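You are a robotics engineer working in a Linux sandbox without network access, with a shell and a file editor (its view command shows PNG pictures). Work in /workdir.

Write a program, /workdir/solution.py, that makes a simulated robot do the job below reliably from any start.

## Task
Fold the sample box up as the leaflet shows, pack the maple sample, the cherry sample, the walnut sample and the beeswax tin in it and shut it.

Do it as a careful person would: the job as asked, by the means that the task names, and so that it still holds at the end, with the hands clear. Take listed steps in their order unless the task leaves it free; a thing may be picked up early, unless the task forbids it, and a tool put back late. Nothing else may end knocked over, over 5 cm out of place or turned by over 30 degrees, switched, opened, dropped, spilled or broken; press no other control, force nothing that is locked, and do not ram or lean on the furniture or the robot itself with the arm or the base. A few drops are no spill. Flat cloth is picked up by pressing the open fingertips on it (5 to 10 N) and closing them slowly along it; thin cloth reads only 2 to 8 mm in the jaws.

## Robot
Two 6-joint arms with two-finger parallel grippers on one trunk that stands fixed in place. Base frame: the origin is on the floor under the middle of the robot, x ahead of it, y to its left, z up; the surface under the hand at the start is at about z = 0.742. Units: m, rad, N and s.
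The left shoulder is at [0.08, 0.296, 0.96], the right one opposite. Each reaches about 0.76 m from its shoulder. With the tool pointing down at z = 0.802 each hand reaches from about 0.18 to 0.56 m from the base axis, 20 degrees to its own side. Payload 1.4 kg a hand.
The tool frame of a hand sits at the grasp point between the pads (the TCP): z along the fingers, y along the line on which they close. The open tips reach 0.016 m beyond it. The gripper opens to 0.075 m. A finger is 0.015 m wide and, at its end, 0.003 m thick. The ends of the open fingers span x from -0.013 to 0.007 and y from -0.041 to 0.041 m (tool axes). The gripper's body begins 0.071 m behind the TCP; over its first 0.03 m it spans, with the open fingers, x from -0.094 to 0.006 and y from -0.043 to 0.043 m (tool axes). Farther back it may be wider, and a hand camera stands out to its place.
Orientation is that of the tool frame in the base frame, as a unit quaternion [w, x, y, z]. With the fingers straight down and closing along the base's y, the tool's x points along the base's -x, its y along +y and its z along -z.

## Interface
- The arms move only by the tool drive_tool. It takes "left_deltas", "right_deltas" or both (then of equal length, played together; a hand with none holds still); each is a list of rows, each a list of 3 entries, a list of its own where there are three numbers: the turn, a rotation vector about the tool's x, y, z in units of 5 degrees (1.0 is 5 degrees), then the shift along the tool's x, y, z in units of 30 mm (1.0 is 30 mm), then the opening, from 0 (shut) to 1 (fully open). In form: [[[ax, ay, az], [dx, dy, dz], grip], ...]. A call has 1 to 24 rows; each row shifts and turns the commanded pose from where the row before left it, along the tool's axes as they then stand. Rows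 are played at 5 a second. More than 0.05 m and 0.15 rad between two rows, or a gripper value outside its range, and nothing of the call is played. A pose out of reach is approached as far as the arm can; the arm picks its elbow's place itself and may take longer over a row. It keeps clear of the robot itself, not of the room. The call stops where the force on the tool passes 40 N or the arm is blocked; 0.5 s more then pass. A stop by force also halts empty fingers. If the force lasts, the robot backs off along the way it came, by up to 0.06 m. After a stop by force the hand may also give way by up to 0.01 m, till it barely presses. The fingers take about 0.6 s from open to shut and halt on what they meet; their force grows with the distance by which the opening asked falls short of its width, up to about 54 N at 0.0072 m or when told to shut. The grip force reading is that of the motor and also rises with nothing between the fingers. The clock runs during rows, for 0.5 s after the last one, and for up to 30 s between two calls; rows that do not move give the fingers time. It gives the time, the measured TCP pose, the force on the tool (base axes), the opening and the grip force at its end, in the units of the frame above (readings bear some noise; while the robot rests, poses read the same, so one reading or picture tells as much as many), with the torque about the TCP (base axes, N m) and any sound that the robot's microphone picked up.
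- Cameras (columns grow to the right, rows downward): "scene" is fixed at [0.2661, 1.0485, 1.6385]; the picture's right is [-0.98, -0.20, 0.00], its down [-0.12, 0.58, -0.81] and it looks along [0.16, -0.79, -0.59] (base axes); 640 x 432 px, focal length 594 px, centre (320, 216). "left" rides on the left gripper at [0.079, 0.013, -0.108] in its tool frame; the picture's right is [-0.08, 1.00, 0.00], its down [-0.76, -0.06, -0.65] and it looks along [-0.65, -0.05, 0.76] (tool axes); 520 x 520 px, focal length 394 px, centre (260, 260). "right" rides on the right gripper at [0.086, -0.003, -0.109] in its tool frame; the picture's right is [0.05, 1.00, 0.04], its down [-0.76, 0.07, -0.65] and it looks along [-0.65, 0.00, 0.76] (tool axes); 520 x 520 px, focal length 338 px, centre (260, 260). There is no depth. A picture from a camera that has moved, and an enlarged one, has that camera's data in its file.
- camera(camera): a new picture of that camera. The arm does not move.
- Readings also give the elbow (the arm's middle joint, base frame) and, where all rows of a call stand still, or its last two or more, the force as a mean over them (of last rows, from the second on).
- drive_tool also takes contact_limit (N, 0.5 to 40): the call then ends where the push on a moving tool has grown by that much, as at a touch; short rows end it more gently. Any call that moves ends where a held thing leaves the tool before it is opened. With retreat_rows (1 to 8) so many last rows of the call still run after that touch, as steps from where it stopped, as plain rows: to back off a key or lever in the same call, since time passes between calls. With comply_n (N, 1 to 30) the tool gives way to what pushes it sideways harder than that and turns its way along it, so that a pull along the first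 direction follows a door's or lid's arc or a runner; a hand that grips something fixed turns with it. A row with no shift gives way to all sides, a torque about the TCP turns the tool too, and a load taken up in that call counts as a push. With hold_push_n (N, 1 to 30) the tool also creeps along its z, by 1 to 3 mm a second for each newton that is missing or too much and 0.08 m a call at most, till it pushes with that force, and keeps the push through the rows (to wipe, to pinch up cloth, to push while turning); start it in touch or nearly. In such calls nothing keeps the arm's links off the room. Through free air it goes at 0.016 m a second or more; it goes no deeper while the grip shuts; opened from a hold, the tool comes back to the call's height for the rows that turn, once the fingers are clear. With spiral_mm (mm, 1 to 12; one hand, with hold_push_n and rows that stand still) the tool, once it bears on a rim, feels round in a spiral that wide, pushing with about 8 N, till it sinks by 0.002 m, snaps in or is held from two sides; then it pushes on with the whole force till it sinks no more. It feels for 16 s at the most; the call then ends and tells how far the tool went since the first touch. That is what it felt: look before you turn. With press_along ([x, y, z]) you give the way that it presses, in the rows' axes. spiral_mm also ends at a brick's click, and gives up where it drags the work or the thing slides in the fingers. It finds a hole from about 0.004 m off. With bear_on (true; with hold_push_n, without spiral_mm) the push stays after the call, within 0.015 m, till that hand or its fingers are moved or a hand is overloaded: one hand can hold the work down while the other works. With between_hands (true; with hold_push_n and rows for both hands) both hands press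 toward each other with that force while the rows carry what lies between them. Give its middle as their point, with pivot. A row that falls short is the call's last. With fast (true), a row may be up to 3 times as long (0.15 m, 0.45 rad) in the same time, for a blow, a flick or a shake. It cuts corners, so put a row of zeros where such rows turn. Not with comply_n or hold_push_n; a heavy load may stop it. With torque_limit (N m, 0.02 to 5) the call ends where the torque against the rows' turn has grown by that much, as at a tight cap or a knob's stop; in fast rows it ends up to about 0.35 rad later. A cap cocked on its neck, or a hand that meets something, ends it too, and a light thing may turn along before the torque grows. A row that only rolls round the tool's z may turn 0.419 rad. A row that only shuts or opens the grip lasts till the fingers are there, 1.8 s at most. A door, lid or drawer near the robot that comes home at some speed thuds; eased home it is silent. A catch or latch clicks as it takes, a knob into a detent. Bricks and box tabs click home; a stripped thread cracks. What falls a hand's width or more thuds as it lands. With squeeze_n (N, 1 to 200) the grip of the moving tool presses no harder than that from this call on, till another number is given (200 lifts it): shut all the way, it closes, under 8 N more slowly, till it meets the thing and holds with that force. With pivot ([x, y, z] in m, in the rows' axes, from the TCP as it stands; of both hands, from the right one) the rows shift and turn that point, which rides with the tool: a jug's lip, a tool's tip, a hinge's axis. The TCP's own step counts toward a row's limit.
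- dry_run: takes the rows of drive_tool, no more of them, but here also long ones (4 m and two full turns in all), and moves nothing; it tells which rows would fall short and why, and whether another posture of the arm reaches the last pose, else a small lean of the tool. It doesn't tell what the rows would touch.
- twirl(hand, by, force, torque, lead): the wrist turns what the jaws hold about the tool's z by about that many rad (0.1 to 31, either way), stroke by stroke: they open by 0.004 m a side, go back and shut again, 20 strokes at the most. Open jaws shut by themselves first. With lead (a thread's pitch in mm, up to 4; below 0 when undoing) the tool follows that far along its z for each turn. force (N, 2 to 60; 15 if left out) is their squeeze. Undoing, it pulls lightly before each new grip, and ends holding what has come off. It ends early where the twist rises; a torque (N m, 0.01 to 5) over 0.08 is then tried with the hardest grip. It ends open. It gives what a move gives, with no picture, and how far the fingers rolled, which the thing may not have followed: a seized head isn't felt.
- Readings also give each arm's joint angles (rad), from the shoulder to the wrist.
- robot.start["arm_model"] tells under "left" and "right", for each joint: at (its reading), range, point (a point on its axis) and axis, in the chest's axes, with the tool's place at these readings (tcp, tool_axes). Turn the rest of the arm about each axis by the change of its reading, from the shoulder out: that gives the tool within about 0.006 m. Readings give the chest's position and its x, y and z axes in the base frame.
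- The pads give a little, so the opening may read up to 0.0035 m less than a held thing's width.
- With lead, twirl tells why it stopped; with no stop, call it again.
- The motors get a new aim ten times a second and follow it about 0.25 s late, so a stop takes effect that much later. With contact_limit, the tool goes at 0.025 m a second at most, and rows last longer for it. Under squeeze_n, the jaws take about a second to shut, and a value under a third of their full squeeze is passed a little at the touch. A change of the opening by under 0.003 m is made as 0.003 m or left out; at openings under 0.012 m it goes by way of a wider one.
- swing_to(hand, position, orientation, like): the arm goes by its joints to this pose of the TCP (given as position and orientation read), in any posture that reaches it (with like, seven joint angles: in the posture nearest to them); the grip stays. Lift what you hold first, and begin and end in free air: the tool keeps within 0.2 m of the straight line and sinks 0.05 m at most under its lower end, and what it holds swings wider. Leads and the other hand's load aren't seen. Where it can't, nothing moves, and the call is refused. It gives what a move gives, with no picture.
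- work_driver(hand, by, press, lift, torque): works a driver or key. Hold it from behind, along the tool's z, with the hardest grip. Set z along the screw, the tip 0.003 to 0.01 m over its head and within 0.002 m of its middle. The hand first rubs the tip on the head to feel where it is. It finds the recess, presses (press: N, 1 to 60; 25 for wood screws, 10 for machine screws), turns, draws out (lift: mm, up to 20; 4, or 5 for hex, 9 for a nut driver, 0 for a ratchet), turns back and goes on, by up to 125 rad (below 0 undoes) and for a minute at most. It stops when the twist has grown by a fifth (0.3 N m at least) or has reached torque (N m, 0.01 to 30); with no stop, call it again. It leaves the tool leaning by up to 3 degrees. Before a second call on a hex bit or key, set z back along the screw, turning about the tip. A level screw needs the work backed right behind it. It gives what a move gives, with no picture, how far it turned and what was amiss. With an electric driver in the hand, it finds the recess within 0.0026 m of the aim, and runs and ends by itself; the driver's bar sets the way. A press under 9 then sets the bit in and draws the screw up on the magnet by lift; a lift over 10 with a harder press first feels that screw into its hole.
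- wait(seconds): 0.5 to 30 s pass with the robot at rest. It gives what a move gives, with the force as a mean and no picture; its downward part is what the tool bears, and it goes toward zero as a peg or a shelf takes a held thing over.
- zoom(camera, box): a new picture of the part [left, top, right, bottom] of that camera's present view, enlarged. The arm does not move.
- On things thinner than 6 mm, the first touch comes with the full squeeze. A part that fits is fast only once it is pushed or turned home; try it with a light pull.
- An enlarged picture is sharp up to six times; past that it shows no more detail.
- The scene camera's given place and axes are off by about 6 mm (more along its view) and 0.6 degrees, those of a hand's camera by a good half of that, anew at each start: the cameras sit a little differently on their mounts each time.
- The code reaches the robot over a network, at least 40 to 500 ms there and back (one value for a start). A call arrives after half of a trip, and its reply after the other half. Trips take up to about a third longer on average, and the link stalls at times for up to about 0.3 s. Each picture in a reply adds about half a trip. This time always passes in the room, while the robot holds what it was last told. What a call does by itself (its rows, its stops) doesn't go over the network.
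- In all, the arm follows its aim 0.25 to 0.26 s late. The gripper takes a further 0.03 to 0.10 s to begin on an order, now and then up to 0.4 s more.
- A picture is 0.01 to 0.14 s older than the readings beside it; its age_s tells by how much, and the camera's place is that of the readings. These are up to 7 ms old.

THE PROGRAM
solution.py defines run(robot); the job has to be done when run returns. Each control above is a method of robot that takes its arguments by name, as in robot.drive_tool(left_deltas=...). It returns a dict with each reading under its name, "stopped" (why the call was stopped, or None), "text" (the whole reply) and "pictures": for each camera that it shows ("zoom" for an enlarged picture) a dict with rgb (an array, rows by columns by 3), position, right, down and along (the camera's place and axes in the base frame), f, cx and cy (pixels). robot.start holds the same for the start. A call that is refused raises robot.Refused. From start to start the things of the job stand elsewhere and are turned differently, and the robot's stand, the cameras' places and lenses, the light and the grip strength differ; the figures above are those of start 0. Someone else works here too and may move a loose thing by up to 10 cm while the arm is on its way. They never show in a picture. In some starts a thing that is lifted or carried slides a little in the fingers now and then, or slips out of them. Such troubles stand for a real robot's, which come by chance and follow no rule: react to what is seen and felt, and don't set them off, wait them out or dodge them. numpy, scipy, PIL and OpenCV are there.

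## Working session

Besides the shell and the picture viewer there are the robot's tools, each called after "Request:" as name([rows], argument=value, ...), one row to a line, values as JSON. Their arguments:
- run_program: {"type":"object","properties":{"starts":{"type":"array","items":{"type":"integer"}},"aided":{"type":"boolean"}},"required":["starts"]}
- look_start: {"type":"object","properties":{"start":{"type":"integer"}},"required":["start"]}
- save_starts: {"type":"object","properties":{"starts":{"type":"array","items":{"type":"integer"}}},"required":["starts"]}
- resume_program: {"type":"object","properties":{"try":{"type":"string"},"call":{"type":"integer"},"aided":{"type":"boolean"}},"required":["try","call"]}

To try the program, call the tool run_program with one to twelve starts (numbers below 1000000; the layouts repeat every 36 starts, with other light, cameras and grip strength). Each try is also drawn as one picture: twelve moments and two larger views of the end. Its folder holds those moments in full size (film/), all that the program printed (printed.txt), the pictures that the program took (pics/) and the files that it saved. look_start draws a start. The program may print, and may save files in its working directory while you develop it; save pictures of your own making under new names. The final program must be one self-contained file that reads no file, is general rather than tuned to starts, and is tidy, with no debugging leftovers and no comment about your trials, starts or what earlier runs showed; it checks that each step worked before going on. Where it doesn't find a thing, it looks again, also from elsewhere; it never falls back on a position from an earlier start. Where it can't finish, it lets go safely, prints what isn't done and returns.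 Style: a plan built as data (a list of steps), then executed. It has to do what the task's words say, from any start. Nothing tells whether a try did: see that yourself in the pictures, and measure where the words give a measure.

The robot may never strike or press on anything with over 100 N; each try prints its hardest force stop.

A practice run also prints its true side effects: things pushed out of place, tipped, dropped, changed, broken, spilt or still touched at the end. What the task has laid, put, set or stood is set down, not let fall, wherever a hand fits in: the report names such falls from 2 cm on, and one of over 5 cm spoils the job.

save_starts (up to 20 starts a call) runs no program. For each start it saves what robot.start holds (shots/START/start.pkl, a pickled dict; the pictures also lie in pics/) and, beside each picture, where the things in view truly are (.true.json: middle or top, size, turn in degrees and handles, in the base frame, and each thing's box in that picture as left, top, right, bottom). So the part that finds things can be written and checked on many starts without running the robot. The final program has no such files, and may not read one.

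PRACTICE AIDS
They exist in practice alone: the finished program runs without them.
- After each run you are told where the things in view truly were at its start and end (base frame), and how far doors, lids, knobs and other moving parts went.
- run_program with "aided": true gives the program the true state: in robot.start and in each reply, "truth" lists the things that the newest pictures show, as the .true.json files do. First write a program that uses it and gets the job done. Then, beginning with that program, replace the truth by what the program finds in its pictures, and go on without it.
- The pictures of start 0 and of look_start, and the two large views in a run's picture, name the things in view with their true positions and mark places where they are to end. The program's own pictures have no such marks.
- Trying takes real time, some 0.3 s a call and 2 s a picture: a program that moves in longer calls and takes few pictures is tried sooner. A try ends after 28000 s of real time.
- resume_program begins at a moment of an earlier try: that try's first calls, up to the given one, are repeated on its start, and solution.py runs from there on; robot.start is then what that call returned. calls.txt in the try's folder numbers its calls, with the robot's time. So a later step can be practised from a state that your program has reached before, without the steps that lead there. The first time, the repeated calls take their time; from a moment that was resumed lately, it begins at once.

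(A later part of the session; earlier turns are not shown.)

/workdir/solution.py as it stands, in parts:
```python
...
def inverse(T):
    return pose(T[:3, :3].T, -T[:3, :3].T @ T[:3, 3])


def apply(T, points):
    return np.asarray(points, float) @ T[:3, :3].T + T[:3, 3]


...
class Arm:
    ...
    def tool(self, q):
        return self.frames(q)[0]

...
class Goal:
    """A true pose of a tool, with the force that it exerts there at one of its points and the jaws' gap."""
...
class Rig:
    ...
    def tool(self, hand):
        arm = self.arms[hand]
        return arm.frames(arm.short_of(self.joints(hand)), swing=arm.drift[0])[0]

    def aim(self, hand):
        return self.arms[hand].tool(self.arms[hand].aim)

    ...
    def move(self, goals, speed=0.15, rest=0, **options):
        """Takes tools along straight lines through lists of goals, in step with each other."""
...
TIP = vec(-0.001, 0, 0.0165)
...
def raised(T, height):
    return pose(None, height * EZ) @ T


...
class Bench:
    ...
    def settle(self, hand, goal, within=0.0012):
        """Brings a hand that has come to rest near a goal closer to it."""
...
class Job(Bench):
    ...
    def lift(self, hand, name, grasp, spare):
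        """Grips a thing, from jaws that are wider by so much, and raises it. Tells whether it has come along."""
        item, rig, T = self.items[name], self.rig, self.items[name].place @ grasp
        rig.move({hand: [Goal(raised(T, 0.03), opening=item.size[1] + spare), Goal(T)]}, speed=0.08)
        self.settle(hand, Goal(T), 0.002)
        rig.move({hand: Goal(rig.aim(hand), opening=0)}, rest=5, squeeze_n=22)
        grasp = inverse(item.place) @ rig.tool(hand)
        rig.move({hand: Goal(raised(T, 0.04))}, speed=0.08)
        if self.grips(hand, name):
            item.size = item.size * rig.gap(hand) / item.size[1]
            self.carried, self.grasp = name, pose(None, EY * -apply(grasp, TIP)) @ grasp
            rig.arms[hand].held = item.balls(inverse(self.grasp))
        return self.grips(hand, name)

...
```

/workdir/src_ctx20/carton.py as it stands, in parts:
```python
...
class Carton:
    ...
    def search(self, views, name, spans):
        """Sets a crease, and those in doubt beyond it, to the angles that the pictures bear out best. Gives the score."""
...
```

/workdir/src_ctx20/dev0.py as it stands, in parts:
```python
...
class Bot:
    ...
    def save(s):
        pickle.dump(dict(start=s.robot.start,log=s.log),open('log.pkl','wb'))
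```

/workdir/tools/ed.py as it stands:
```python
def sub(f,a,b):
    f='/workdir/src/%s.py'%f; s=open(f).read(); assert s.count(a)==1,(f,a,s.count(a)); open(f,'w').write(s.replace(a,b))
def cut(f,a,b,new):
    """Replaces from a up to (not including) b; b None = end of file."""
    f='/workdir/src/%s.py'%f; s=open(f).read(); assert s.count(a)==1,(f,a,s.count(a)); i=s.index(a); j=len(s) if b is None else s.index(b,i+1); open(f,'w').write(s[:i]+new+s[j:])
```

```bash
cd /workdir; ls runs/137_start120/pics/*.png | tail -42 | xargs -n1 basename | tr '\n' ' '; echo; ls runs/137_start112/pics/*.png | tail -42 | xargs -n1 basename | tr '\n' ' '; ls runs/138_start110/pics; cat > tools/sheet.py <<'E'
import sys,glob
from PIL import Image, ImageDraw
run,a,b=sys.argv[1],int(sys.argv[2]),int(sys.argv[3]); w=int(sys.argv[4]) if len(sys.argv)>4 else 220
fs=sorted(glob.glob(f'runs/{run}/pics/*.png'),key=lambda f:int(f.split('/')[-1].split('_')[0]))
fs=fs[a:b or None]; c=1540//w
im=Image.new('RGB',(w*c,w*((len(fs)+c-1)//c)))
for i,f in enumerate(fs):
    t=Image.open(f).convert('RGB').resize((w,w),Image.LANCZOS); ImageDraw.Draw(t).text((3,3),f.split('/')[-1][:-4],fill=(255,255,0)); im.paste(t,(w*(i%c),w*(i//c)))
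im.save('/tmp/sheet.png')
E
python3 tools/sheet.py 137_start120 -35 0
```

```text
622_right.png 623_zoom.png 630_right.png 631_zoom.png 634_left.png 635_zoom.png 639_right.png 640_zoom.png 645_right.png 646_zoom.png 651_left.png 670_left.png 671_zoom.png 674_left.png 676_left.png 678_left.png 684_left.png 685_zoom.png 691_left.png 694_left.png 700_left.png 701_zoom.png 706_left.png 709_left.png 710_zoom.png 719_left.png 724_left.png 725_zoom.png 731_left.png 735_right.png 741_right.png 742_zoom.png 749_right.png 754_left.png 755_right.png 756_zoom.png 771_left.png 772_zoom.png 775_left.png 776_zoom.png 780_left.png 781_zoom.png 
629_right.png 630_zoom.png 637_right.png 638_zoom.png 641_left.png 642_zoom.png 647_right.png 648_zoom.png 653_right.png 654_zoom.png 659_left.png 665_left.png 666_zoom.png 673_left.png 676_left.png 684_left.png 685_zoom.png 692_left.png 695_left.png 696_zoom.png 703_left.png 710_left.png 711_zoom.png 717_left.png 721_right.png 727_right.png 728_zoom.png 748_left.png 749_zoom.png 752_right.png 758_right.png 759_zoom.png 763_right.png 769_left.png 770_right.png 771_zoom.png 785_left.png 786_zoom.png 788_left.png 789_zoom.png 793_left.png 794_zoom.png 112_left.json
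112_left.png
```

View /tmp/sheet.png

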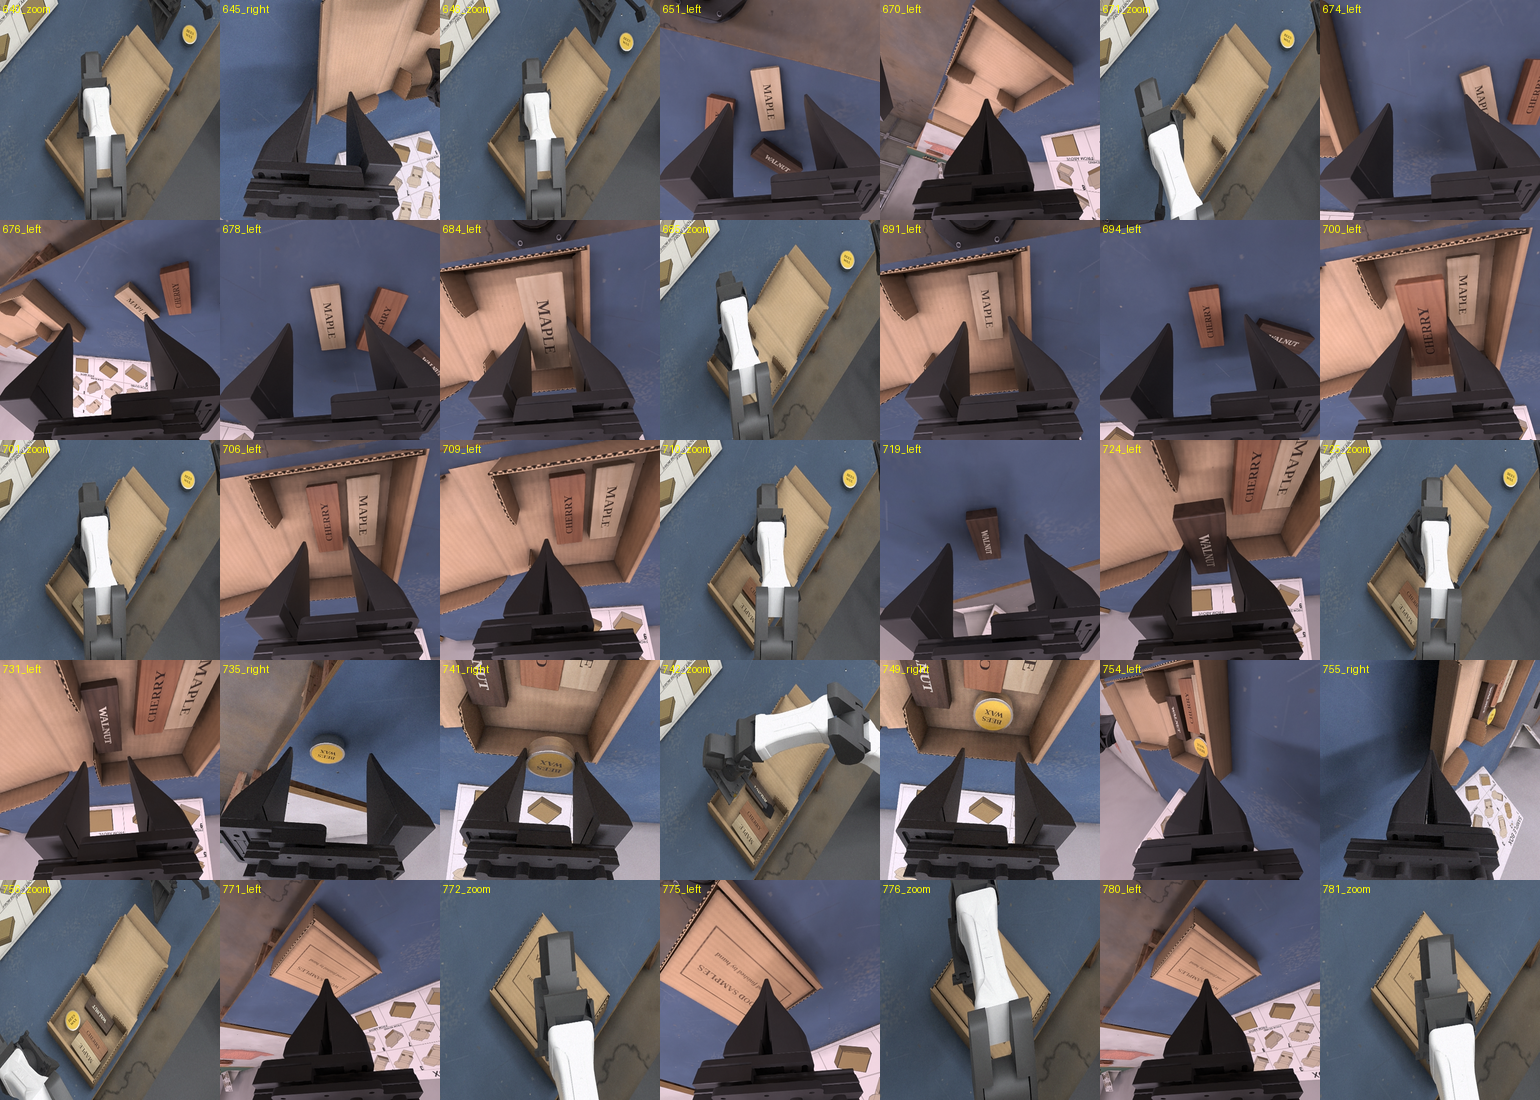

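```bash
cd /workdir; cmp solution.py final_136.py && echo same; python3 tools/sheet.py 137_start112 -18 -6 256; grep -n "def carry_out" -A48 src/*.py | cut -d- -f3- | cut -c1-170; grep -n "STAND_OFF" src/*.py
```

```text
same
src/shut.py:220:    def carry_out(self, words, moves):
        """Does a step of the plan; after a mishap it looks at the box and begins the step anew. Tells whether it worked."""
        for self.setbacks in range(5):
            try:
                if self.setbacks:
                    self.back_off()
                if self.setbacks and self.carton:
                    self.find_box()
                for action, *arguments in moves:
                    dev_before(self, action, arguments) #D
                    action(self, *arguments)
                    dev_after(self) #D
                return True
            except Exception as trouble:
                print(f"Trouble at the step '{words}': {trouble}.")
                dev_trouble(self) #D
        return False
src/fold.py:13:STAND_OFF = pose(None, (0.03, 0, -0.06))
src/pack.py:62:            taking = [item.place @ grasp @ STAND_OFF, item.place @ grasp, raised(item.place @ grasp, 0.04)]
```

View /tmp/sheet.png

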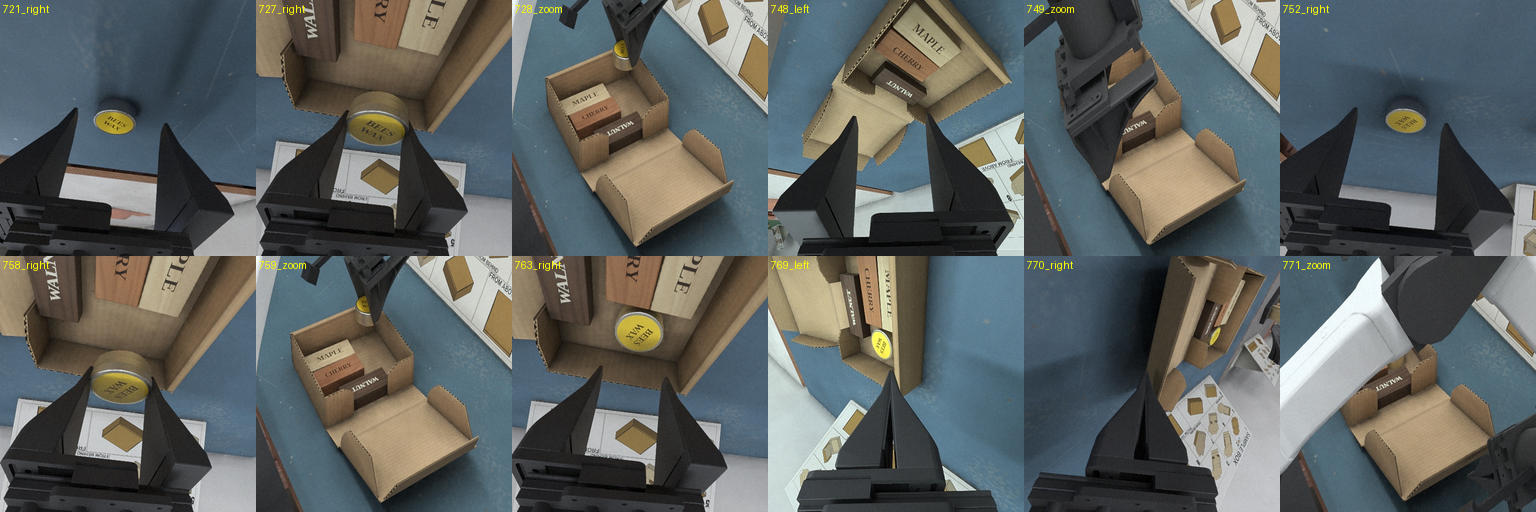

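```bash
cd /workdir; python3 - <<'E'
import glob,re,numpy as np
z=[]
for f in glob.glob('runs/1[23]?_start*/printed.txt'):
    for l in open(f):
        m=re.search(r'took (\w+ \w+) gap ([\d.]+) \[(.*)\]',l)
        if m:
            v=[float(x) for x in m.group(3).split()]
            z.append((v[2],m.group(1),m.group(2),f.split('/')[1]))
z.sort(); print(len(z)); print(np.percentile([a[0] for a in z],[1,10,50,90,99])); print(z[-14:])
E
sed -n 185,220p src/shut.py
```

```text
437
[1.8   2.8   4.7   6.84  8.492]
[(7.8, 'beeswax tin', '46.9', '136_start85'), (7.8, 'cherry sample', '42.1', '123_start53'), (7.8, 'walnut sample', '42.3', '130_start70'), (7.9, 'walnut sample', '40.0', '136_start92'), (8.0, 'beeswax tin', '50.0', '136_start99'), (8.0, 'cherry sample', '37.9', '132_start84'), (8.1, 'walnut sample', '42.3', '136_start106'), (8.2, 'beeswax tin', '47.1', '131_start75'), (8.3, 'maple sample', '36.9', '126_start58'), (8.6, 'cherry sample', '42.2', '135_start81'), (8.7, 'beeswax tin', '52.7', '127_start59'), (8.9, 'walnut sample', '39.0', '132_start88'), (8.9, 'walnut sample', '39.9', '131_start75'), (10.9, 'walnut sample', '41.2', '131_start79')]
            self.park(hand)

    def leave(self, hand):
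        """Lets go of what a hand touches. A thing that is still held goes back to its place."""
        rig, arm = self.rig, self.rig.arms[hand]
        if len(arm.held) and self.grips(hand, self.carried):
            place = self.items[self.carried].place
            self.rise(hand)
            self.travel(hand, arm.solve(raised(place @ self.grasp, 0.06), USUAL_POSTURE)[0])
            self.put(hand, place)
        elif len(arm.held):
            T = rig.tool(hand) @ inverse(self.grasp)
            self.items[self.carried].place = pose(tool_axes(EZ, T[:3, 0]), (*T[:2, 3], self.table))
            self.carried, arm.held = None, np.zeros((0, 4))
        wider = min(0.075, rig.gap(hand) + 0.012) if rig.gap(hand) > 0.0005 or hand in self.clasping else 0
        pushing = arm.load.any()
        rig.move({hand: [Goal(rig.tool(hand), opening=wider)]}, rest=4, squeeze_n=200)
        self.clasping.pop(hand, None)
        self.rise(hand, 0.06 * pushing)

    def rise(self, hand, least=0.0):
        """Draws a hand up and back along its fingers till it is over the box's walls."""
        T = self.rig.aim(hand)
        way, height = unit(EZ - T[:3, 2]), max(least, self.table + 0.13 - apply(T, TIP)[2])
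        for share in (1, 0.75, 0.5):
            above = pose(None, way / way[2] * share * height) @ T
            if self.postures(hand, [above]):
                return self.rig.move({hand: Goal(above)}, speed=0.08)

    def find_box(self):
        try:
            self.inspect(self.hand("front"), 0.048)
        except Failure:
            self.inspect(self.hand("lid"), 0.048)

    def carry_out(self, words, moves):
```

```bash
cd /workdir; python3 - <<'E'
exec(open('tools/ed.py').read())
sub('pack','''        self.settle(hand, Goal(T), 0.002)
        rig.move({hand: Goal(rig.aim(hand), opening=0)}, rest=5, squeeze_n=22)
''','''        self.settle(hand, Goal(T), 0.002)
        finger_on_top = apply(inverse(item.place) @ rig.tool(hand), TIP)[2] > 0.7 * item.size[2]
        if finger_on_top:
            print('    finger on top', name) #D
            rig.move({hand: Goal(raised(T, 0.04))}, speed=0.08)
            return False
        rig.move({hand: Goal(rig.aim(hand), opening=0)}, rest=5, squeeze_n=22)
''')
E
./final; diff solution.py final_136.py; cp solution.py final_139.py
```

```text
2802 lines; longest 166 unused ['__lt__']
2329,2332d2328
<         finger_on_top = apply(inverse(item.place) @ rig.tool(hand), TIP)[2] > 0.7 * item.size[2]
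<         if finger_on_top:
<             rig.move({hand: Goal(raised(T, 0.04))}, speed=0.08)
<             return False
```

Request:
run_program(starts=[110,122,123,124,125,126,127,128,129,130,131,132])

```text
start 110: the program ran to its end; ended at 1466 s after 719 calls; force stops 0; side effects: none; picture: runs/139_start110/film.png
truly, at the start (base frame, m): sample box middle [0.441, -0.019, 0.737], turned -159.0 degrees; maple sample middle [0.522, 0.287, 0.744], turned 90.0 degrees; sample box inside top [0.442, -0.02, 0.739], turned -159.0 degrees; cherry sample middle [0.386, 0.282, 0.744], turned -52.0 degrees; walnut sample middle [0.685, 0.321, 0.744], turned 93.0 degrees; beeswax tin middle [0.312, -0.243, 0.745], turned -84.0 degrees; sample box right side middle [0.327, -0.062, 0.737], turned to 0.0 degrees (shut 90.0, open 0.0); sample box right back ear middle [0.365, -0.162, 0.737], turned to 0.0 degrees (shut 90.0, open 0.0); sample box inner wall middle [0.383, 0.135, 0.737], turned to -0.0 degrees (shut 90.0, open 0.0); sample box right front ear middle [0.289, 0.039, 0.737], turned to -0.0 degrees (shut 90.0, open 0.0); sample box wall top middle [0.393, 0.109, 0.737], turned to -0.0 degrees (shut 90.0, open 0.0); sample box back wall middle [0.479, -0.119, 0.737], turned to -0.0 degrees (shut 90.0, open 0.0); sample box front wall middle [0.403, 0.082, 0.737], turned to -0.0 degrees (shut 90.0, open 0.0); sample box right lid wing middle [0.412, -0.257, 0.737], turned to 0.0 degrees (shut 90.0, open 0.0); sample box left front ear middle [0.517, 0.125, 0.737], turned to -0.0 degrees (shut 90.0, open 0.0); sample box lid middle [0.515, -0.214, 0.737], turned to 0.0 degrees (shut 90.0, open 0.0)
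truly, at the end (base frame, m): sample box wall top middle [0.393, 0.082, 0.789], turned to 82.2 degrees (shut 90.0, open 0.0); sample box front wall middle [0.393, 0.086, 0.763], turned to 89.5 degrees (shut 90.0, open 0.0); sample box inner wall middle [0.393, 0.079, 0.764], turned to 96.9 degrees (shut 90.0, open 0.0); sample box back wall middle [0.386, -0.079, 0.763], turned to 87.7 degrees (shut 90.0, open 0.0); sample box lid flap middle [0.393, 0.074, 0.761], turned to 85.0 degrees (shut 90.0, open 0.0); sample box right side middle [0.294, 0.008, 0.763], turned to 90.4 degrees (shut 90.0, open 0.0); sample box right lid wing middle [0.298, 0.003, 0.765], turned to 89.7 degrees (shut 90.0, open 0.0)
truly, parts that move: sample box right side turns from 90 (shut) to 0 (open) degrees: 0 at the start, -0.1 to 151.2 on the way, 90.4 at the end; sample box right back ear turns from 90 (shut) to 0 (open) degrees: 0 at the start, -45.7 to 169.4 on the way, 89.5 at the end; sample box inner wall turns from 90 (shut) to 0 (open) degrees: -0 at the start, -0 to 109.8 on the way, 96.9 at the end; sample box right front ear turns from 90 (shut) to 0 (open) degrees: -0 at the start, -38.4 to 168 on the way, 89.6 at the end; sample box wall top turns from 90 (shut) to 0 (open) degrees: -0 at the start, -0 to 98.4 on the way, 82.2 at the end; sample box back wall turns from 90 (shut) to 0 (open) degrees: -0 at the start, -10.7 to 90.5 on the way, 87.7 at the end; sample box front wall turns from 90 (shut) to 0 (open) degrees: -0 at the start, -0.1 to 90.6 on the way, 89.5 at the end; sample box right lid wing turns from 90 (shut) to 0 (open) degrees: 0 at the start, -0.1 to 172 on the way, 89.7 at the end
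The box is folded, packed and shut.

start 122: the program ran to its end; ended at 1673 s after 768 calls; force stops 1, the hardest at 45 N; side effects: none; picture: runs/139_start122/film.png
truly, at the start (base frame, m): sample box middle [0.443, 0.086, 0.743], turned -164.0 degrees; maple sample middle [0.542, 0.391, 0.751], turned 59.0 degrees; sample box inside top [0.443, 0.084, 0.745], turned -164.0 degrees; cherry sample middle [0.366, 0.423, 0.751], turned -144.0 degrees; walnut sample middle [0.352, 0.339, 0.751], turned 4.0 degrees; beeswax tin middle [0.428, -0.436, 0.751], turned -60.0 degrees; sample box inner wall middle [0.399, 0.244, 0.743], turned to -0.0 degrees (shut 90.0, open 0.0); sample box right front ear middle [0.296, 0.157, 0.743], turned to -0.0 degrees (shut 90.0, open 0.0); sample box wall top middle [0.406, 0.217, 0.743], turned to -0.0 degrees (shut 90.0, open 0.0); sample box front wall middle [0.414, 0.189, 0.743], turned to -0.0 degrees (shut 90.0, open 0.0); sample box right side middle [0.325, 0.053, 0.743], turned to 0.0 degrees (shut 90.0, open 0.0); sample box right lid wing middle [0.392, -0.149, 0.743], turned to 0.0 degrees (shut 90.0, open 0.0); sample box left front ear middle [0.531, 0.222, 0.743], turned to -0.0 degrees (shut 90.0, open 0.0); sample box lid flap middle [0.525, -0.21, 0.743], turned to 0.0 degrees (shut 90.0, open 0.0); sample box left side middle [0.56, 0.119, 0.743], turned to 0.0 degrees (shut 90.0, open 0.0); sample box lid middle [0.499, -0.116, 0.743], turned to 0.0 degrees (shut 90.0, open 0.0)
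truly, at the end (base frame, m): sample box middle [0.399, -0.008, 0.743], turned 178.0 degrees; sample box right back ear middle [0.327, -0.084, 0.769], turned to 89.5 degrees (shut 90.0, open 0.0); sample box right front ear middle [0.335, 0.073, 0.769], turned to 89.6 degrees (shut 90.0, open 0.0); sample box back wall middle [0.395, -0.091, 0.769], turned to 87.7 degrees (shut 90.0, open 0.0); sample box wall top middle [0.402, 0.07, 0.795], turned to 78.4 degrees (shut 90.0, open 0.0); sample box front wall middle [0.402, 0.073, 0.769], turned to 89.6 degrees (shut 90.0, open 0.0); sample box inner wall middle [0.402, 0.066, 0.771], turned to 100.7 degrees (shut 90.0, open 0.0); sample box lid flap middle [0.402, 0.062, 0.767], turned to 85.0 degrees (shut 90.0, open 0.0); sample box right lid wing middle [0.307, -0.009, 0.771], turned to 91.7 degrees (shut 90.0, open 0.0); sample box right side middle [0.302, -0.004, 0.769], turned to 90.2 degrees (shut 90.0, open 0.0); sample box lid middle [0.398, -0.016, 0.791], turned to 94.8 degrees (shut 90.0, open 0.0)
truly, parts that move: sample box inner wall turns from 90 (shut) to 0 (open) degrees: -0 at the start, -0 to 109.8 on the way, 100.7 at the end; sample box right front ear turns from 90 (shut) to 0 (open) degrees: -0 at the start, -37.9 to 168.6 on the way, 89.6 at the end; sample box wall top turns from 90 (shut) to 0 (open) degrees: -0 at the start, -0 to 98.5 on the way, 78.4 at the end; sample box front wall turns from 90 (shut) to 0 (open) degrees: -0 at the start, -0.1 to 90.6 on the way, 89.6 at the end; sample box right side turns from 90 (shut) to 0 (open) degrees: 0 at the start, 0 to 151.2 on the way, 90.2 at the end; sample box right lid wing turns from 90 (shut) to 0 (open) degrees: 0 at the start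, 0 to 172 on the way, 91.7 at the end; sample box left front ear turns from 90 (shut) to 0 (open) degrees: -0 at the start, -38.9 to 166 on the way, 89.6 at the end; sample box lid flap turns from 90 (shut) to 0 (open) degrees: 0 at the start, 0 to 101.4 on the way, 85 at the end
Trouble at the step 'fold up the far side': the far side stays flat.
The box is folded, packed and shut.

start 123: the program ran to its end; ended at 1352 s after 708 calls; force stops 0; side effects: none; picture: runs/139_start123/film.png
truly, at the start (base frame, m): sample box middle [0.42, 0.068, 0.733], turned 148.0 degrees; maple sample middle [0.449, 0.434, 0.74], turned 117.0 degrees; sample box inside top [0.419, 0.066, 0.734], turned 148.0 degrees; cherry sample middle [0.53, 0.339, 0.74], turned 9.0 degrees; walnut sample middle [0.325, 0.309, 0.74], turned 75.0 degrees; beeswax tin middle [0.6, -0.237, 0.741], turned 158.0 degrees; sample box right lid wing middle [0.212, -0.053, 0.733], turned to 0.0 degrees (shut 90.0, open 0.0); sample box right back ear middle [0.26, 0.042, 0.733], turned to 0.0 degrees (shut 90.0, open 0.0); sample box lid middle [0.308, -0.109, 0.733], turned to -0.0 degrees (shut 90.0, open 0.0); sample box back wall middle [0.362, -0.023, 0.733], turned to -0.0 degrees (shut 90.0, open 0.0); sample box right front ear middle [0.374, 0.224, 0.733], turned to -0.0 degrees (shut 90.0, open 0.0); sample box lid flap middle [0.256, -0.192, 0.733], turned to 0.0 degrees (shut 90.0, open 0.0); sample box right side middle [0.316, 0.133, 0.733], turned to 0.0 degrees (shut 90.0, open 0.0); sample box left lid wing middle [0.401, -0.172, 0.733], turned to 0.0 degrees (shut 90.0, open 0.0); sample box left back ear middle [0.466, -0.088, 0.733], turned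 to 0.0 degrees (shut 90.0, open 0.0); sample box front wall middle [0.477, 0.158, 0.733], turned to -0.0 degrees (shut 90.0, open 0.0)
truly, at the end (base frame, m): sample box middle [0.397, -0.011, 0.733], turned -179.0 degrees; sample box right back ear middle [0.33, -0.09, 0.758], turned to 89.5 degrees (shut 90.0, open 0.0); sample box wall top middle [0.395, 0.068, 0.784], turned to 82.9 degrees (shut 90.0, open 0.0); sample box back wall middle [0.398, -0.093, 0.758], turned to 87.7 degrees (shut 90.0, open 0.0); sample box front wall middle [0.395, 0.071, 0.758], turned to 89.5 degrees (shut 90.0, open 0.0); sample box inner wall middle [0.395, 0.064, 0.759], turned to 96.2 degrees (shut 90.0, open 0.0); sample box lid flap middle [0.395, 0.06, 0.756], turned to 85.0 degrees (shut 90.0, open 0.0); sample box right lid wing middle [0.306, -0.017, 0.761], turned to 93.0 degrees (shut 90.0, open 0.0); sample box right side middle [0.3, -0.012, 0.758], turned to 90.6 degrees (shut 90.0, open 0.0); sample box lid middle [0.397, -0.018, 0.78], turned to 94.8 degrees (shut 90.0, open 0.0)
truly, parts that move: sample box right lid wing turns from 90 (shut) to 0 (open) degrees: 0 at the start, -0.1 to 172 on the way, 93 at the end; sample box right back ear turns from 90 (shut) to 0 (open) degrees: 0 at the start, -48.3 to 166.5 on the way, 89.5 at the end; sample box lid turns from 90 (shut) to 0 (open) degrees: -0 at the start, -3.5 to 94.8 on the way, 94.8 at the end; sample box back wall turns from 90 (shut) to 0 (open) degrees: -0 at the start, -9.9 to 90.5 on the way, 87.7 at the end; sample box right front ear turns from 90 (shut) to 0 (open) degrees: -0 at the start, -41.3 to 168.1 on the way, 89.6 at the end; sample box lid flap turns from 90 (shut) to 0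 (open) degrees: 0 at the start, 0 to 91.7 on the way, 85 at the end; sample box right side turns from 90 (shut) to 0 (open) degrees: 0 at the start, 0 to 151.8 on the way, 90.6 at the end; sample box left lid wing turns from 90 (shut) to 0 (open) degrees: 0 at the start, -0.1 to 172 on the way, 89.4 at the end
The box is folded, packed and shut.

start 124: the program ran to its end; ended at 1445 s after 713 calls; force stops 0; side effects: none; picture: runs/139_start124/film.png
truly, at the start (base frame, m): sample box middle [0.481, 0.138, 0.735], turned -178.0 degrees; maple sample middle [0.426, 0.392, 0.742], turned 46.0 degrees; sample box inside top [0.481, 0.136, 0.736], turned -178.0 degrees; cherry sample middle [0.644, 0.463, 0.742], turned -7.0 degrees; walnut sample middle [0.652, 0.347, 0.742], turned 13.0 degrees; beeswax tin middle [0.624, -0.23, 0.743], turned 156.0 degrees; sample box right back ear middle [0.363, 0.027, 0.735], turned to 0.0 degrees (shut 90.0, open 0.0); sample box right front ear middle [0.355, 0.241, 0.735], turned to -0.0 degrees (shut 90.0, open 0.0); sample box inner wall middle [0.475, 0.303, 0.735], turned to -0.0 degrees (shut 90.0, open 0.0); sample box wall top middle [0.476, 0.274, 0.735], turned to -0.0 degrees (shut 90.0, open 0.0); sample box right lid wing middle [0.378, -0.079, 0.735], turned to 0.0 degrees (shut 90.0, open 0.0); sample box front wall middle [0.477, 0.245, 0.735], turned to -0.0 degrees (shut 90.0, open 0.0); sample box right side middle [0.359, 0.133, 0.735], turned to 0.0 degrees (shut 90.0, open 0.0); sample box back wall middle [0.485, 0.031, 0.735], turned to -0.0 degrees (shut 90.0, open 0.0); sample box lid middle [0.489, -0.071, 0.735], turned to 0.0 degrees (shut 90.0, open 0.0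); sample box left front ear middle [0.599, 0.25, 0.735], turned to -0.0 degrees (shut 90.0, open 0.0)
truly, at the end (base frame, m): sample box middle [0.396, 0.001, 0.735], turned 178.0 degrees; sample box right back ear middle [0.326, -0.076, 0.76], turned to 89.5 degrees (shut 90.0, open 0.0); sample box right front ear middle [0.331, 0.081, 0.76], turned to 89.6 degrees (shut 90.0, open 0.0); sample box wall top middle [0.398, 0.079, 0.787], turned to 77.8 degrees (shut 90.0, open 0.0); sample box back wall middle [0.394, -0.082, 0.761], turned to 87.7 degrees (shut 90.0, open 0.0); sample box front wall middle [0.398, 0.082, 0.761], turned to 89.6 degrees (shut 90.0, open 0.0); sample box inner wall middle [0.398, 0.075, 0.762], turned to 101.2 degrees (shut 90.0, open 0.0); sample box lid flap middle [0.398, 0.071, 0.758], turned to 85.0 degrees (shut 90.0, open 0.0); sample box right lid wing middle [0.304, -0.001, 0.763], turned to 90.7 degrees (shut 90.0, open 0.0); sample box right side middle [0.3, 0.003, 0.761], turned to 90.2 degrees (shut 90.0, open 0.0); sample box lid middle [0.396, -0.007, 0.783], turned to 94.8 degrees (shut 90.0, open 0.0)
truly, parts that move: sample box right back ear turns from 90 (shut) to 0 (open) degrees: 0 at the start, -47.3 to 166.7 on the way, 89.5 at the end; sample box right front ear turns from 90 (shut) to 0 (open) degrees: -0 at the start, -40.1 to 171.5 on the way, 89.6 at the end; sample box inner wall turns from 90 (shut) to 0 (open) degrees: -0 at the start, -0 to 109.3 on the way, 101.2 at the end; sample box wall top turns from 90 (shut) to 0 (open) degrees: -0 at the start, -0 to 98 on the way, 77.8 at the end; sample box right lid wing turns from 90 (shut) to 0 (open) degrees: 0 at the start, 0 to 172 on the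 way, 90.7 at the end; sample box front wall turns from 90 (shut) to 0 (open) degrees: -0 at the start, -0.1 to 90.7 on the way, 89.6 at the end; sample box right side turns from 90 (shut) to 0 (open) degrees: 0 at the start, 0 to 151.6 on the way, 90.2 at the end; sample box back wall turns from 90 (shut) to 0 (open) degrees: -0 at the start, -10.1 to 90.5 on the way, 87.7 at the end
Trouble at the step 'turn in the front ears': the box isn't seen where it should be.
The box is folded, packed and shut.

start 125: the program ran to its end; ended at 1461 s after 765 calls; force stops 1, the hardest at 40 N; side effects: none; picture: runs/139_start125/film.png
truly, at the start (base frame, m): sample box middle [0.458, -0.133, 0.741], turned 12.0 degrees; maple sample middle [0.596, 0.245, 0.748], turned -57.0 degrees; sample box inside top [0.458, -0.132, 0.742], turned 12.0 degrees; cherry sample middle [0.674, 0.186, 0.748], turned -142.0 degrees; walnut sample middle [0.528, 0.397, 0.748], turned -63.0 degrees; beeswax tin middle [0.412, -0.528, 0.749], turned 179.0 degrees; sample box left side middle [0.339, -0.159, 0.741], turned to 0.0 degrees (shut 90.0, open 0.0); sample box left back ear middle [0.316, -0.054, 0.741], turned to 0.0 degrees (shut 90.0, open 0.0); sample box back wall middle [0.436, -0.028, 0.741], turned to -0.0 degrees (shut 90.0, open 0.0); sample box left front ear middle [0.361, -0.264, 0.741], turned to -0.0 degrees (shut 90.0, open 0.0); sample box left lid wing middle [0.304, 0.051, 0.741], turned to 0.0 degrees (shut 90.0, open 0.0); sample box front wall middle [0.48, -0.238, 0.741], turned to -0.0 degrees (shut 90.0, open 0.0); sample box lid middle [0.414, 0.071, 0.741], turned to -0.0 degrees (shut 90.0, open 0.0); sample box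 wall top middle [0.486, -0.266, 0.741], turned to -0.0 degrees (shut 90.0, open 0.0); sample box inner wall middle [0.492, -0.294, 0.741], turned to -0.0 degrees (shut 90.0, open 0.0); sample box right side middle [0.577, -0.108, 0.741], turned to 0.0 degrees (shut 90.0, open 0.0)
truly, at the end (base frame, m): sample box middle [0.41, -0.006, 0.741], turned 2.0 degrees; maple sample middle [0.385, -0.054, 0.751], turned 2.0 degrees; sample box inside top [0.41, -0.004, 0.742], turned 2.0 degrees; cherry sample middle [0.384, -0.011, 0.751], turned -178.0 degrees; walnut sample middle [0.408, 0.044, 0.751], turned -177.0 degrees; beeswax tin middle [0.464, -0.026, 0.752], turned -65.0 degrees; sample box left front ear middle [0.347, -0.087, 0.766], turned to 89.6 degrees (shut 90.0, open 0.0); sample box left back ear middle [0.34, 0.07, 0.766], turned to 89.5 degrees (shut 90.0, open 0.0); sample box wall top middle [0.414, -0.085, 0.792], turned to 81.6 degrees (shut 90.0, open 0.0); sample box back wall middle [0.407, 0.076, 0.766], turned to 87.7 degrees (shut 90.0, open 0.0); sample box front wall middle [0.414, -0.088, 0.766], turned to 89.5 degrees (shut 90.0, open 0.0); sample box inner wall middle [0.413, -0.081, 0.768], turned to 97.5 degrees (shut 90.0, open 0.0); sample box lid flap middle [0.413, -0.076, 0.764], turned to 85.0 degrees (shut 90.0, open 0.0); sample box left side middle [0.314, -0.01, 0.766], turned to 90.3 degrees (shut 90.0, open 0.0); sample box left lid wing middle [0.32, -0.005, 0.769], turned to 93.8 degrees (shut 90.0, open 0.0); sample box right back ear middle [0.475, 0.075, 0.765], turned to 89.5 degrees (shut 90.0, open 0.0)
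truly, parts that move: sample box left side turns from 90 (shut) to 0 (open) degrees: 0 at the start, 0 to 151.4 on the way, 90.3 at the end; sample box left back ear turns from 90 (shut) to 0 (open) degrees: 0 at the start, -46.9 to 169.4 on the way, 89.5 at the end; sample box back wall turns from 90 (shut) to 0 (open) degrees: -0 at the start, -9.5 to 90.5 on the way, 87.7 at the end; sample box left front ear turns from 90 (shut) to 0 (open) degrees: -0 at the start, -39.2 to 169.6 on the way, 89.6 at the end; sample box left lid wing turns from 90 (shut) to 0 (open) degrees: 0 at the start, 0 to 172 on the way, 93.8 at the end; sample box front wall turns from 90 (shut) to 0 (open) degrees: -0 at the start, -0.8 to 90.6 on the way, 89.5 at the end; sample box lid turns from 90 (shut) to 0 (open) degrees: -0 at the start, -3.1 to 94.8 on the way, 94.8 at the end; sample box wall top turns from 90 (shut) to 0 (open) degrees: -0 at the start, -0 to 98.3 on the way, 81.6 at the end
The box is folded, packed and shut.

start 126: the program ran to its end; ended at 1352 s after 736 calls; force stops 0; side effects: none; picture: runs/139_start126/film.png
truly, at the start (base frame, m): sample box middle [0.407, 0.1, 0.745], turned -147.0 degrees; maple sample middle [0.515, 0.292, 0.753], turned -167.0 degrees; sample box inside top [0.407, 0.099, 0.746], turned -147.0 degrees; cherry sample middle [0.32, 0.338, 0.753], turned 100.0 degrees; walnut sample middle [0.672, 0.201, 0.753], turned 6.0 degrees; beeswax tin middle [0.388, -0.319, 0.753], turned 109.0 degrees; sample box right back ear middle [0.364, -0.056, 0.745], turned to 0.0 degrees (shut 90.0, open 0.0); sample box right side middle [0.305, 0.033, 0.745], turned to 0.0 degrees (shut 90.0, open 0.0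); sample box inner wall middle [0.316, 0.237, 0.745], turned to -0.0 degrees (shut 90.0, open 0.0); sample box wall top middle [0.331, 0.214, 0.745], turned to -0.0 degrees (shut 90.0, open 0.0); sample box right lid wing middle [0.431, -0.139, 0.745], turned to 0.0 degrees (shut 90.0, open 0.0); sample box right front ear middle [0.245, 0.122, 0.745], turned to -0.0 degrees (shut 90.0, open 0.0); sample box front wall middle [0.347, 0.19, 0.745], turned to -0.0 degrees (shut 90.0, open 0.0); sample box back wall middle [0.466, 0.011, 0.745], turned to -0.0 degrees (shut 90.0, open 0.0); sample box left front ear middle [0.449, 0.257, 0.745], turned to -0.0 degrees (shut 90.0, open 0.0); sample box lid middle [0.522, -0.075, 0.745], turned to 0.0 degrees (shut 90.0, open 0.0)
truly, at the end (base frame, m): sample box middle [0.406, 0.006, 0.745], turned -179.0 degrees; sample box right back ear middle [0.34, -0.074, 0.77], turned to 89.5 degrees (shut 90.0, open 0.0); sample box wall top middle [0.406, 0.084, 0.797], turned to 79.4 degrees (shut 90.0, open 0.0); sample box front wall middle [0.406, 0.087, 0.771], turned to 89.6 degrees (shut 90.0, open 0.0); sample box inner wall middle [0.406, 0.08, 0.772], turned to 99.7 degrees (shut 90.0, open 0.0); sample box back wall middle [0.407, -0.077, 0.771], turned to 87.7 degrees (shut 90.0, open 0.0); sample box lid flap middle [0.406, 0.076, 0.768], turned to 85.0 degrees (shut 90.0, open 0.0); sample box right side middle [0.31, 0.004, 0.771], turned to 91.0 degrees (shut 90.0, open 0.0); sample box right lid wing middle [0.315, 0.0, 0.773], turned to 92.3 degrees (shut 90.0, open 0.0); sample box lid middle [0.407, -0.002, 0.793], turned to 94.8 degrees (shut 90.0, open 0.0)
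truly, parts that move: sample box right back ear turns from 90 (shut) to 0 (open) degrees: 0 at the start, -44.5 to 167.5 on the way, 89.5 at the end; sample box right side turns from 90 (shut) to 0 (open) degrees: 0 at the start, 0 to 150.8 on the way, 91 at the end; sample box inner wall turns from 90 (shut) to 0 (open) degrees: -0 at the start, -0 to 105.8 on the way, 99.7 at the end; sample box wall top turns from 90 (shut) to 0 (open) degrees: -0 at the start, -0 to 98.4 on the way, 79.4 at the end; sample box right lid wing turns from 90 (shut) to 0 (open) degrees: 0 at the start, 0 to 172 on the way, 92.3 at the end; sample box right front ear turns from 90 (shut) to 0 (open) degrees: -0 at the start, -37.2 to 168.6 on the way, 89.6 at the end; sample box front wall turns from 90 (shut) to 0 (open) degrees: -0 at the start, -0.3 to 90.5 on the way, 89.6 at the end; sample box back wall turns from 90 (shut) to 0 (open) degrees: -0 at the start, -11.6 to 90.5 on the way, 87.7 at the end
The box is folded, packed and shut.

start 127: the program ran to its end; ended at 1337 s after 683 calls; force stops 0; side effects: none; picture: runs/139_start127/film.png
truly, at the start (base frame, m): sample box middle [0.365, -0.087, 0.733], turned 173.0 degrees; maple sample middle [0.531, 0.121, 0.74], turned 163.0 degrees; sample box inside top [0.365, -0.089, 0.734], turned 173.0 degrees; cherry sample middle [0.289, 0.231, 0.74], turned 69.0 degrees; walnut sample middle [0.573, 0.2, 0.74], turned -39.0 degrees; beeswax tin middle [0.364, -0.462, 0.74], turned -58.0 degrees; sample box back wall middle [0.351, -0.194, 0.733], turned to -0.0 degrees (shut 90.0, open 0.0); sample box lid middle [0.338, -0.295, 0.733], turned to 0.0 degrees (shut 90.0, open 0.0);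 sample box right back ear middle [0.23, -0.178, 0.733], turned to 0.0 degrees (shut 90.0, open 0.0); sample box left back ear middle [0.472, -0.209, 0.733], turned to 0.0 degrees (shut 90.0, open 0.0); sample box right side middle [0.244, -0.072, 0.733], turned to 0.0 degrees (shut 90.0, open 0.0); sample box left side middle [0.486, -0.103, 0.733], turned to 0.0 degrees (shut 90.0, open 0.0); sample box right lid wing middle [0.227, -0.284, 0.733], turned to 0.0 degrees (shut 90.0, open 0.0); sample box left lid wing middle [0.449, -0.313, 0.733], turned to 0.0 degrees (shut 90.0, open 0.0); sample box front wall middle [0.379, 0.019, 0.733], turned to -0.0 degrees (shut 90.0, open 0.0); sample box inner wall middle [0.386, 0.076, 0.733], turned to -0.0 degrees (shut 90.0, open 0.0)
truly, at the end (base frame, m): sample box middle [0.4, 0.001, 0.733], turned 179.0 degrees; sample box right back ear middle [0.331, -0.077, 0.758], turned to 89.5 degrees (shut 90.0, open 0.0); sample box wall top middle [0.4, 0.079, 0.784], turned to 79.3 degrees (shut 90.0, open 0.0); sample box back wall middle [0.399, -0.082, 0.758], turned to 87.7 degrees (shut 90.0, open 0.0); sample box front wall middle [0.4, 0.083, 0.758], turned to 89.6 degrees (shut 90.0, open 0.0); sample box inner wall middle [0.4, 0.076, 0.76], turned to 99.7 degrees (shut 90.0, open 0.0); sample box lid flap middle [0.4, 0.071, 0.756], turned to 85.0 degrees (shut 90.0, open 0.0); sample box right lid wing middle [0.307, -0.003, 0.761], turned to 89.9 degrees (shut 90.0, open 0.0); sample box right side middle [0.303, 0.002, 0.758], turned to 89.8 degrees (shut 90.0, open 0.0); sample box lid middle [0.399, -0.006, 0.78], turned to 94.8 degrees (shut 90.0, open 0.0)
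truly, parts that move: sample box back wall turns from 90 (shut) to 0 (open) degrees: -0 at the start, -11.3 to 90.5 on the way, 87.7 at the end; sample box lid turns from 90 (shut) to 0 (open) degrees: 0 at the start, -4.5 to 94.8 on the way, 94.8 at the end; sample box right back ear turns from 90 (shut) to 0 (open) degrees: 0 at the start, -44.3 to 168.8 on the way, 89.5 at the end; sample box left back ear turns from 90 (shut) to 0 (open) degrees: 0 at the start, -30.5 to 168.3 on the way, 89.5 at the end; sample box right side turns from 90 (shut) to 0 (open) degrees: 0 at the start, 0 to 150.9 on the way, 89.8 at the end; sample box left side turns from 90 (shut) to 0 (open) degrees: 0 at the start, 0 to 147.5 on the way, 91.4 at the end; sample box right lid wing turns from 90 (shut) to 0 (open) degrees: 0 at the start, 0 to 172 on the way, 89.9 at the end; sample box left lid wing turns from 90 (shut) to 0 (open) degrees: 0 at the start, 0 to 172 on the way, 93.1 at the end
The box is folded, packed and shut.

start 128: the program ran to its end; ended at 1366 s after 724 calls; force stops 0; side effects: none; picture: runs/139_start128/film.png
truly, at the start (base frame, m): sample box middle [0.436, 0.103, 0.744], turned 167.0 degrees; maple sample middle [0.342, 0.42, 0.752], turned -141.0 degrees; sample box inside top [0.436, 0.101, 0.746], turned 167.0 degrees; cherry sample middle [0.625, 0.38, 0.752], turned -87.0 degrees; walnut sample middle [0.497, 0.425, 0.752], turned 114.0 degrees; beeswax tin middle [0.486, -0.268, 0.753], turned -101.0 degrees; sample box lid flap middle [0.37, -0.197, 0.744], turned to 0.0 degrees (shut 90.0, open 0.0); sample box right front ear middle [0.341, 0.234, 0.744], turned to -0.0 degrees (shut 90.0, open 0.0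); sample box right side middle [0.317, 0.129, 0.744], turned to 0.0 degrees (shut 90.0, open 0.0); sample box wall top middle [0.466, 0.236, 0.744], turned to -0.0 degrees (shut 90.0, open 0.0); sample box inner wall middle [0.472, 0.263, 0.744], turned to -0.0 degrees (shut 90.0, open 0.0); sample box front wall middle [0.46, 0.207, 0.744], turned to -0.0 degrees (shut 90.0, open 0.0); sample box lid middle [0.391, -0.102, 0.744], turned to 0.0 degrees (shut 90.0, open 0.0); sample box right lid wing middle [0.281, -0.08, 0.744], turned to 0.0 degrees (shut 90.0, open 0.0); sample box right back ear middle [0.294, 0.025, 0.744], turned to 0.0 degrees (shut 90.0, open 0.0); sample box left lid wing middle [0.499, -0.129, 0.744], turned to 0.0 degrees (shut 90.0, open 0.0)
truly, at the end (base frame, m): sample box middle [0.394, -0.009, 0.744], turned -177.0 degrees; sample box back wall middle [0.399, -0.092, 0.77], turned to 87.7 degrees (shut 90.0, open 0.0); sample box wall top middle [0.39, 0.069, 0.795], turned to 88.3 degrees (shut 90.0, open 0.0); sample box front wall middle [0.39, 0.073, 0.77], turned to 89.4 degrees (shut 90.0, open 0.0); sample box right lid wing middle [0.305, -0.018, 0.772], turned to 97.1 degrees (shut 90.0, open 0.0); sample box right side middle [0.298, -0.014, 0.77], turned to 90.5 degrees (shut 90.0, open 0.0); sample box lid flap middle [0.391, 0.061, 0.768], turned to 85.0 degrees (shut 90.0, open 0.0); sample box lid middle [0.395, -0.016, 0.792], turned to 94.7 degrees (shut 90.0, open 0.0)
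truly, parts that move: sample box lid flap turns from 90 (shut) to 0 (open) degrees: 0 at the start, 0 to 90.2 on the way, 85 at the end; sample box right front ear turns from 90 (shut) to 0 (open) degrees: -0 at the start, -38.4 to 168.5 on the way, 89.6 at the end; sample box right side turns from 90 (shut) to 0 (open) degrees: 0 at the start, 0 to 151.3 on the way, 90.5 at the end; sample box wall top turns from 90 (shut) to 0 (open) degrees: -0 at the start, -0 to 98.3 on the way, 88.3 at the end; sample box inner wall turns from 90 (shut) to 0 (open) degrees: -0 at the start, -0 to 106.6 on the way, 90.9 at the end; sample box front wall turns from 90 (shut) to 0 (open) degrees: -0 at the start, -0.1 to 90.6 on the way, 89.4 at the end; sample box lid turns from 90 (shut) to 0 (open) degrees: 0 at the start, -2.2 to 94.7 on the way, 94.7 at the end; sample box right lid wing turns from 90 (shut) to 0 (open) degrees: 0 at the start, 0 to 172 on the way, 97.1 at the end
The box is folded, packed and shut.

start 129: the program ran to its end; ended at 1445 s after 687 calls; force stops 0; side effects: none; picture: runs/139_start129/film.png
truly, at the start (base frame, m): sample box middle [0.48, 0.195, 0.746], turned -175.0 degrees; maple sample middle [0.559, 0.418, 0.754], turned -20.0 degrees; sample box inside top [0.48, 0.194, 0.747], turned -175.0 degrees; cherry sample middle [0.301, 0.494, 0.754], turned -129.0 degrees; walnut sample middle [0.452, 0.469, 0.754], turned -36.0 degrees; beeswax tin middle [0.574, -0.281, 0.754], turned -168.0 degrees; sample box right front ear middle [0.349, 0.291, 0.746], turned to -0.0 degrees (shut 90.0, open 0.0); sample box right back ear middle [0.369, 0.077, 0.746], turned to 0.0 degrees (shut 90.0, open 0.0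); sample box right lid wing middle [0.389, -0.027, 0.746], turned to 0.0 degrees (shut 90.0, open 0.0); sample box right side middle [0.359, 0.184, 0.746], turned to 0.0 degrees (shut 90.0, open 0.0); sample box wall top middle [0.467, 0.331, 0.746], turned to -0.0 degrees (shut 90.0, open 0.0); sample box front wall middle [0.47, 0.302, 0.746], turned to -0.0 degrees (shut 90.0, open 0.0); sample box inner wall middle [0.465, 0.359, 0.746], turned to -0.0 degrees (shut 90.0, open 0.0); sample box back wall middle [0.49, 0.088, 0.746], turned to -0.0 degrees (shut 90.0, open 0.0); sample box lid middle [0.5, -0.013, 0.746], turned to 0.0 degrees (shut 90.0, open 0.0); sample box lid flap middle [0.509, -0.11, 0.746], turned to 0.0 degrees (shut 90.0, open 0.0)
truly, at the end (base frame, m): sample box middle [0.399, -0.002, 0.746], turned 176.0 degrees; sample box right front ear middle [0.338, 0.081, 0.771], turned to 89.6 degrees (shut 90.0, open 0.0); sample box right back ear middle [0.326, -0.075, 0.771], turned to 89.5 degrees (shut 90.0, open 0.0); sample box wall top middle [0.405, 0.076, 0.797], turned to 86.3 degrees (shut 90.0, open 0.0); sample box back wall middle [0.393, -0.084, 0.772], turned to 87.7 degrees (shut 90.0, open 0.0); sample box front wall middle [0.405, 0.08, 0.772], turned to 89.5 degrees (shut 90.0, open 0.0); sample box inner wall middle [0.405, 0.073, 0.772], turned to 92.9 degrees (shut 90.0, open 0.0); sample box lid flap middle [0.405, 0.068, 0.769], turned to 84.9 degrees (shut 90.0, open 0.0); sample box right side middle [0.303, 0.005, 0.772], turned to 90.1 degrees (shut 90.0, open 0.0); sample box right lid wing middle [0.308, 0.0, 0.774], turned to 91.8 degrees (shut 90.0, open 0.0); sample box lid middle [0.399, -0.009, 0.794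], turned to 94.8 degrees (shut 90.0, open 0.0)
truly, parts that move: sample box right front ear turns from 90 (shut) to 0 (open) degrees: -0 at the start, -39.1 to 169.2 on the way, 89.6 at the end; sample box right back ear turns from 90 (shut) to 0 (open) degrees: 0 at the start, -46.2 to 168.5 on the way, 89.5 at the end; sample box right lid wing turns from 90 (shut) to 0 (open) degrees: 0 at the start, 0 to 172 on the way, 91.8 at the end; sample box right side turns from 90 (shut) to 0 (open) degrees: 0 at the start, 0 to 151.3 on the way, 90.1 at the end; sample box wall top turns from 90 (shut) to 0 (open) degrees: -0 at the start, -0 to 98.1 on the way, 86.3 at the end; sample box front wall turns from 90 (shut) to 0 (open) degrees: -0 at the start, -0.5 to 90.6 on the way, 89.5 at the end; sample box inner wall turns from 90 (shut) to 0 (open) degrees: -0 at the start, -0 to 109.7 on the way, 92.9 at the end; sample box back wall turns from 90 (shut) to 0 (open) degrees: -0 at the start, -10.1 to 90.5 on the way, 87.7 at the end
Trouble at the step 'set the things to pack aside': an arm was stopped on its way.
The box is folded, packed and shut.

start 130: the program ran to its end; ended at 1709 s after 720 calls; force stops 0; side effects: none; picture: runs/139_start130/film.png
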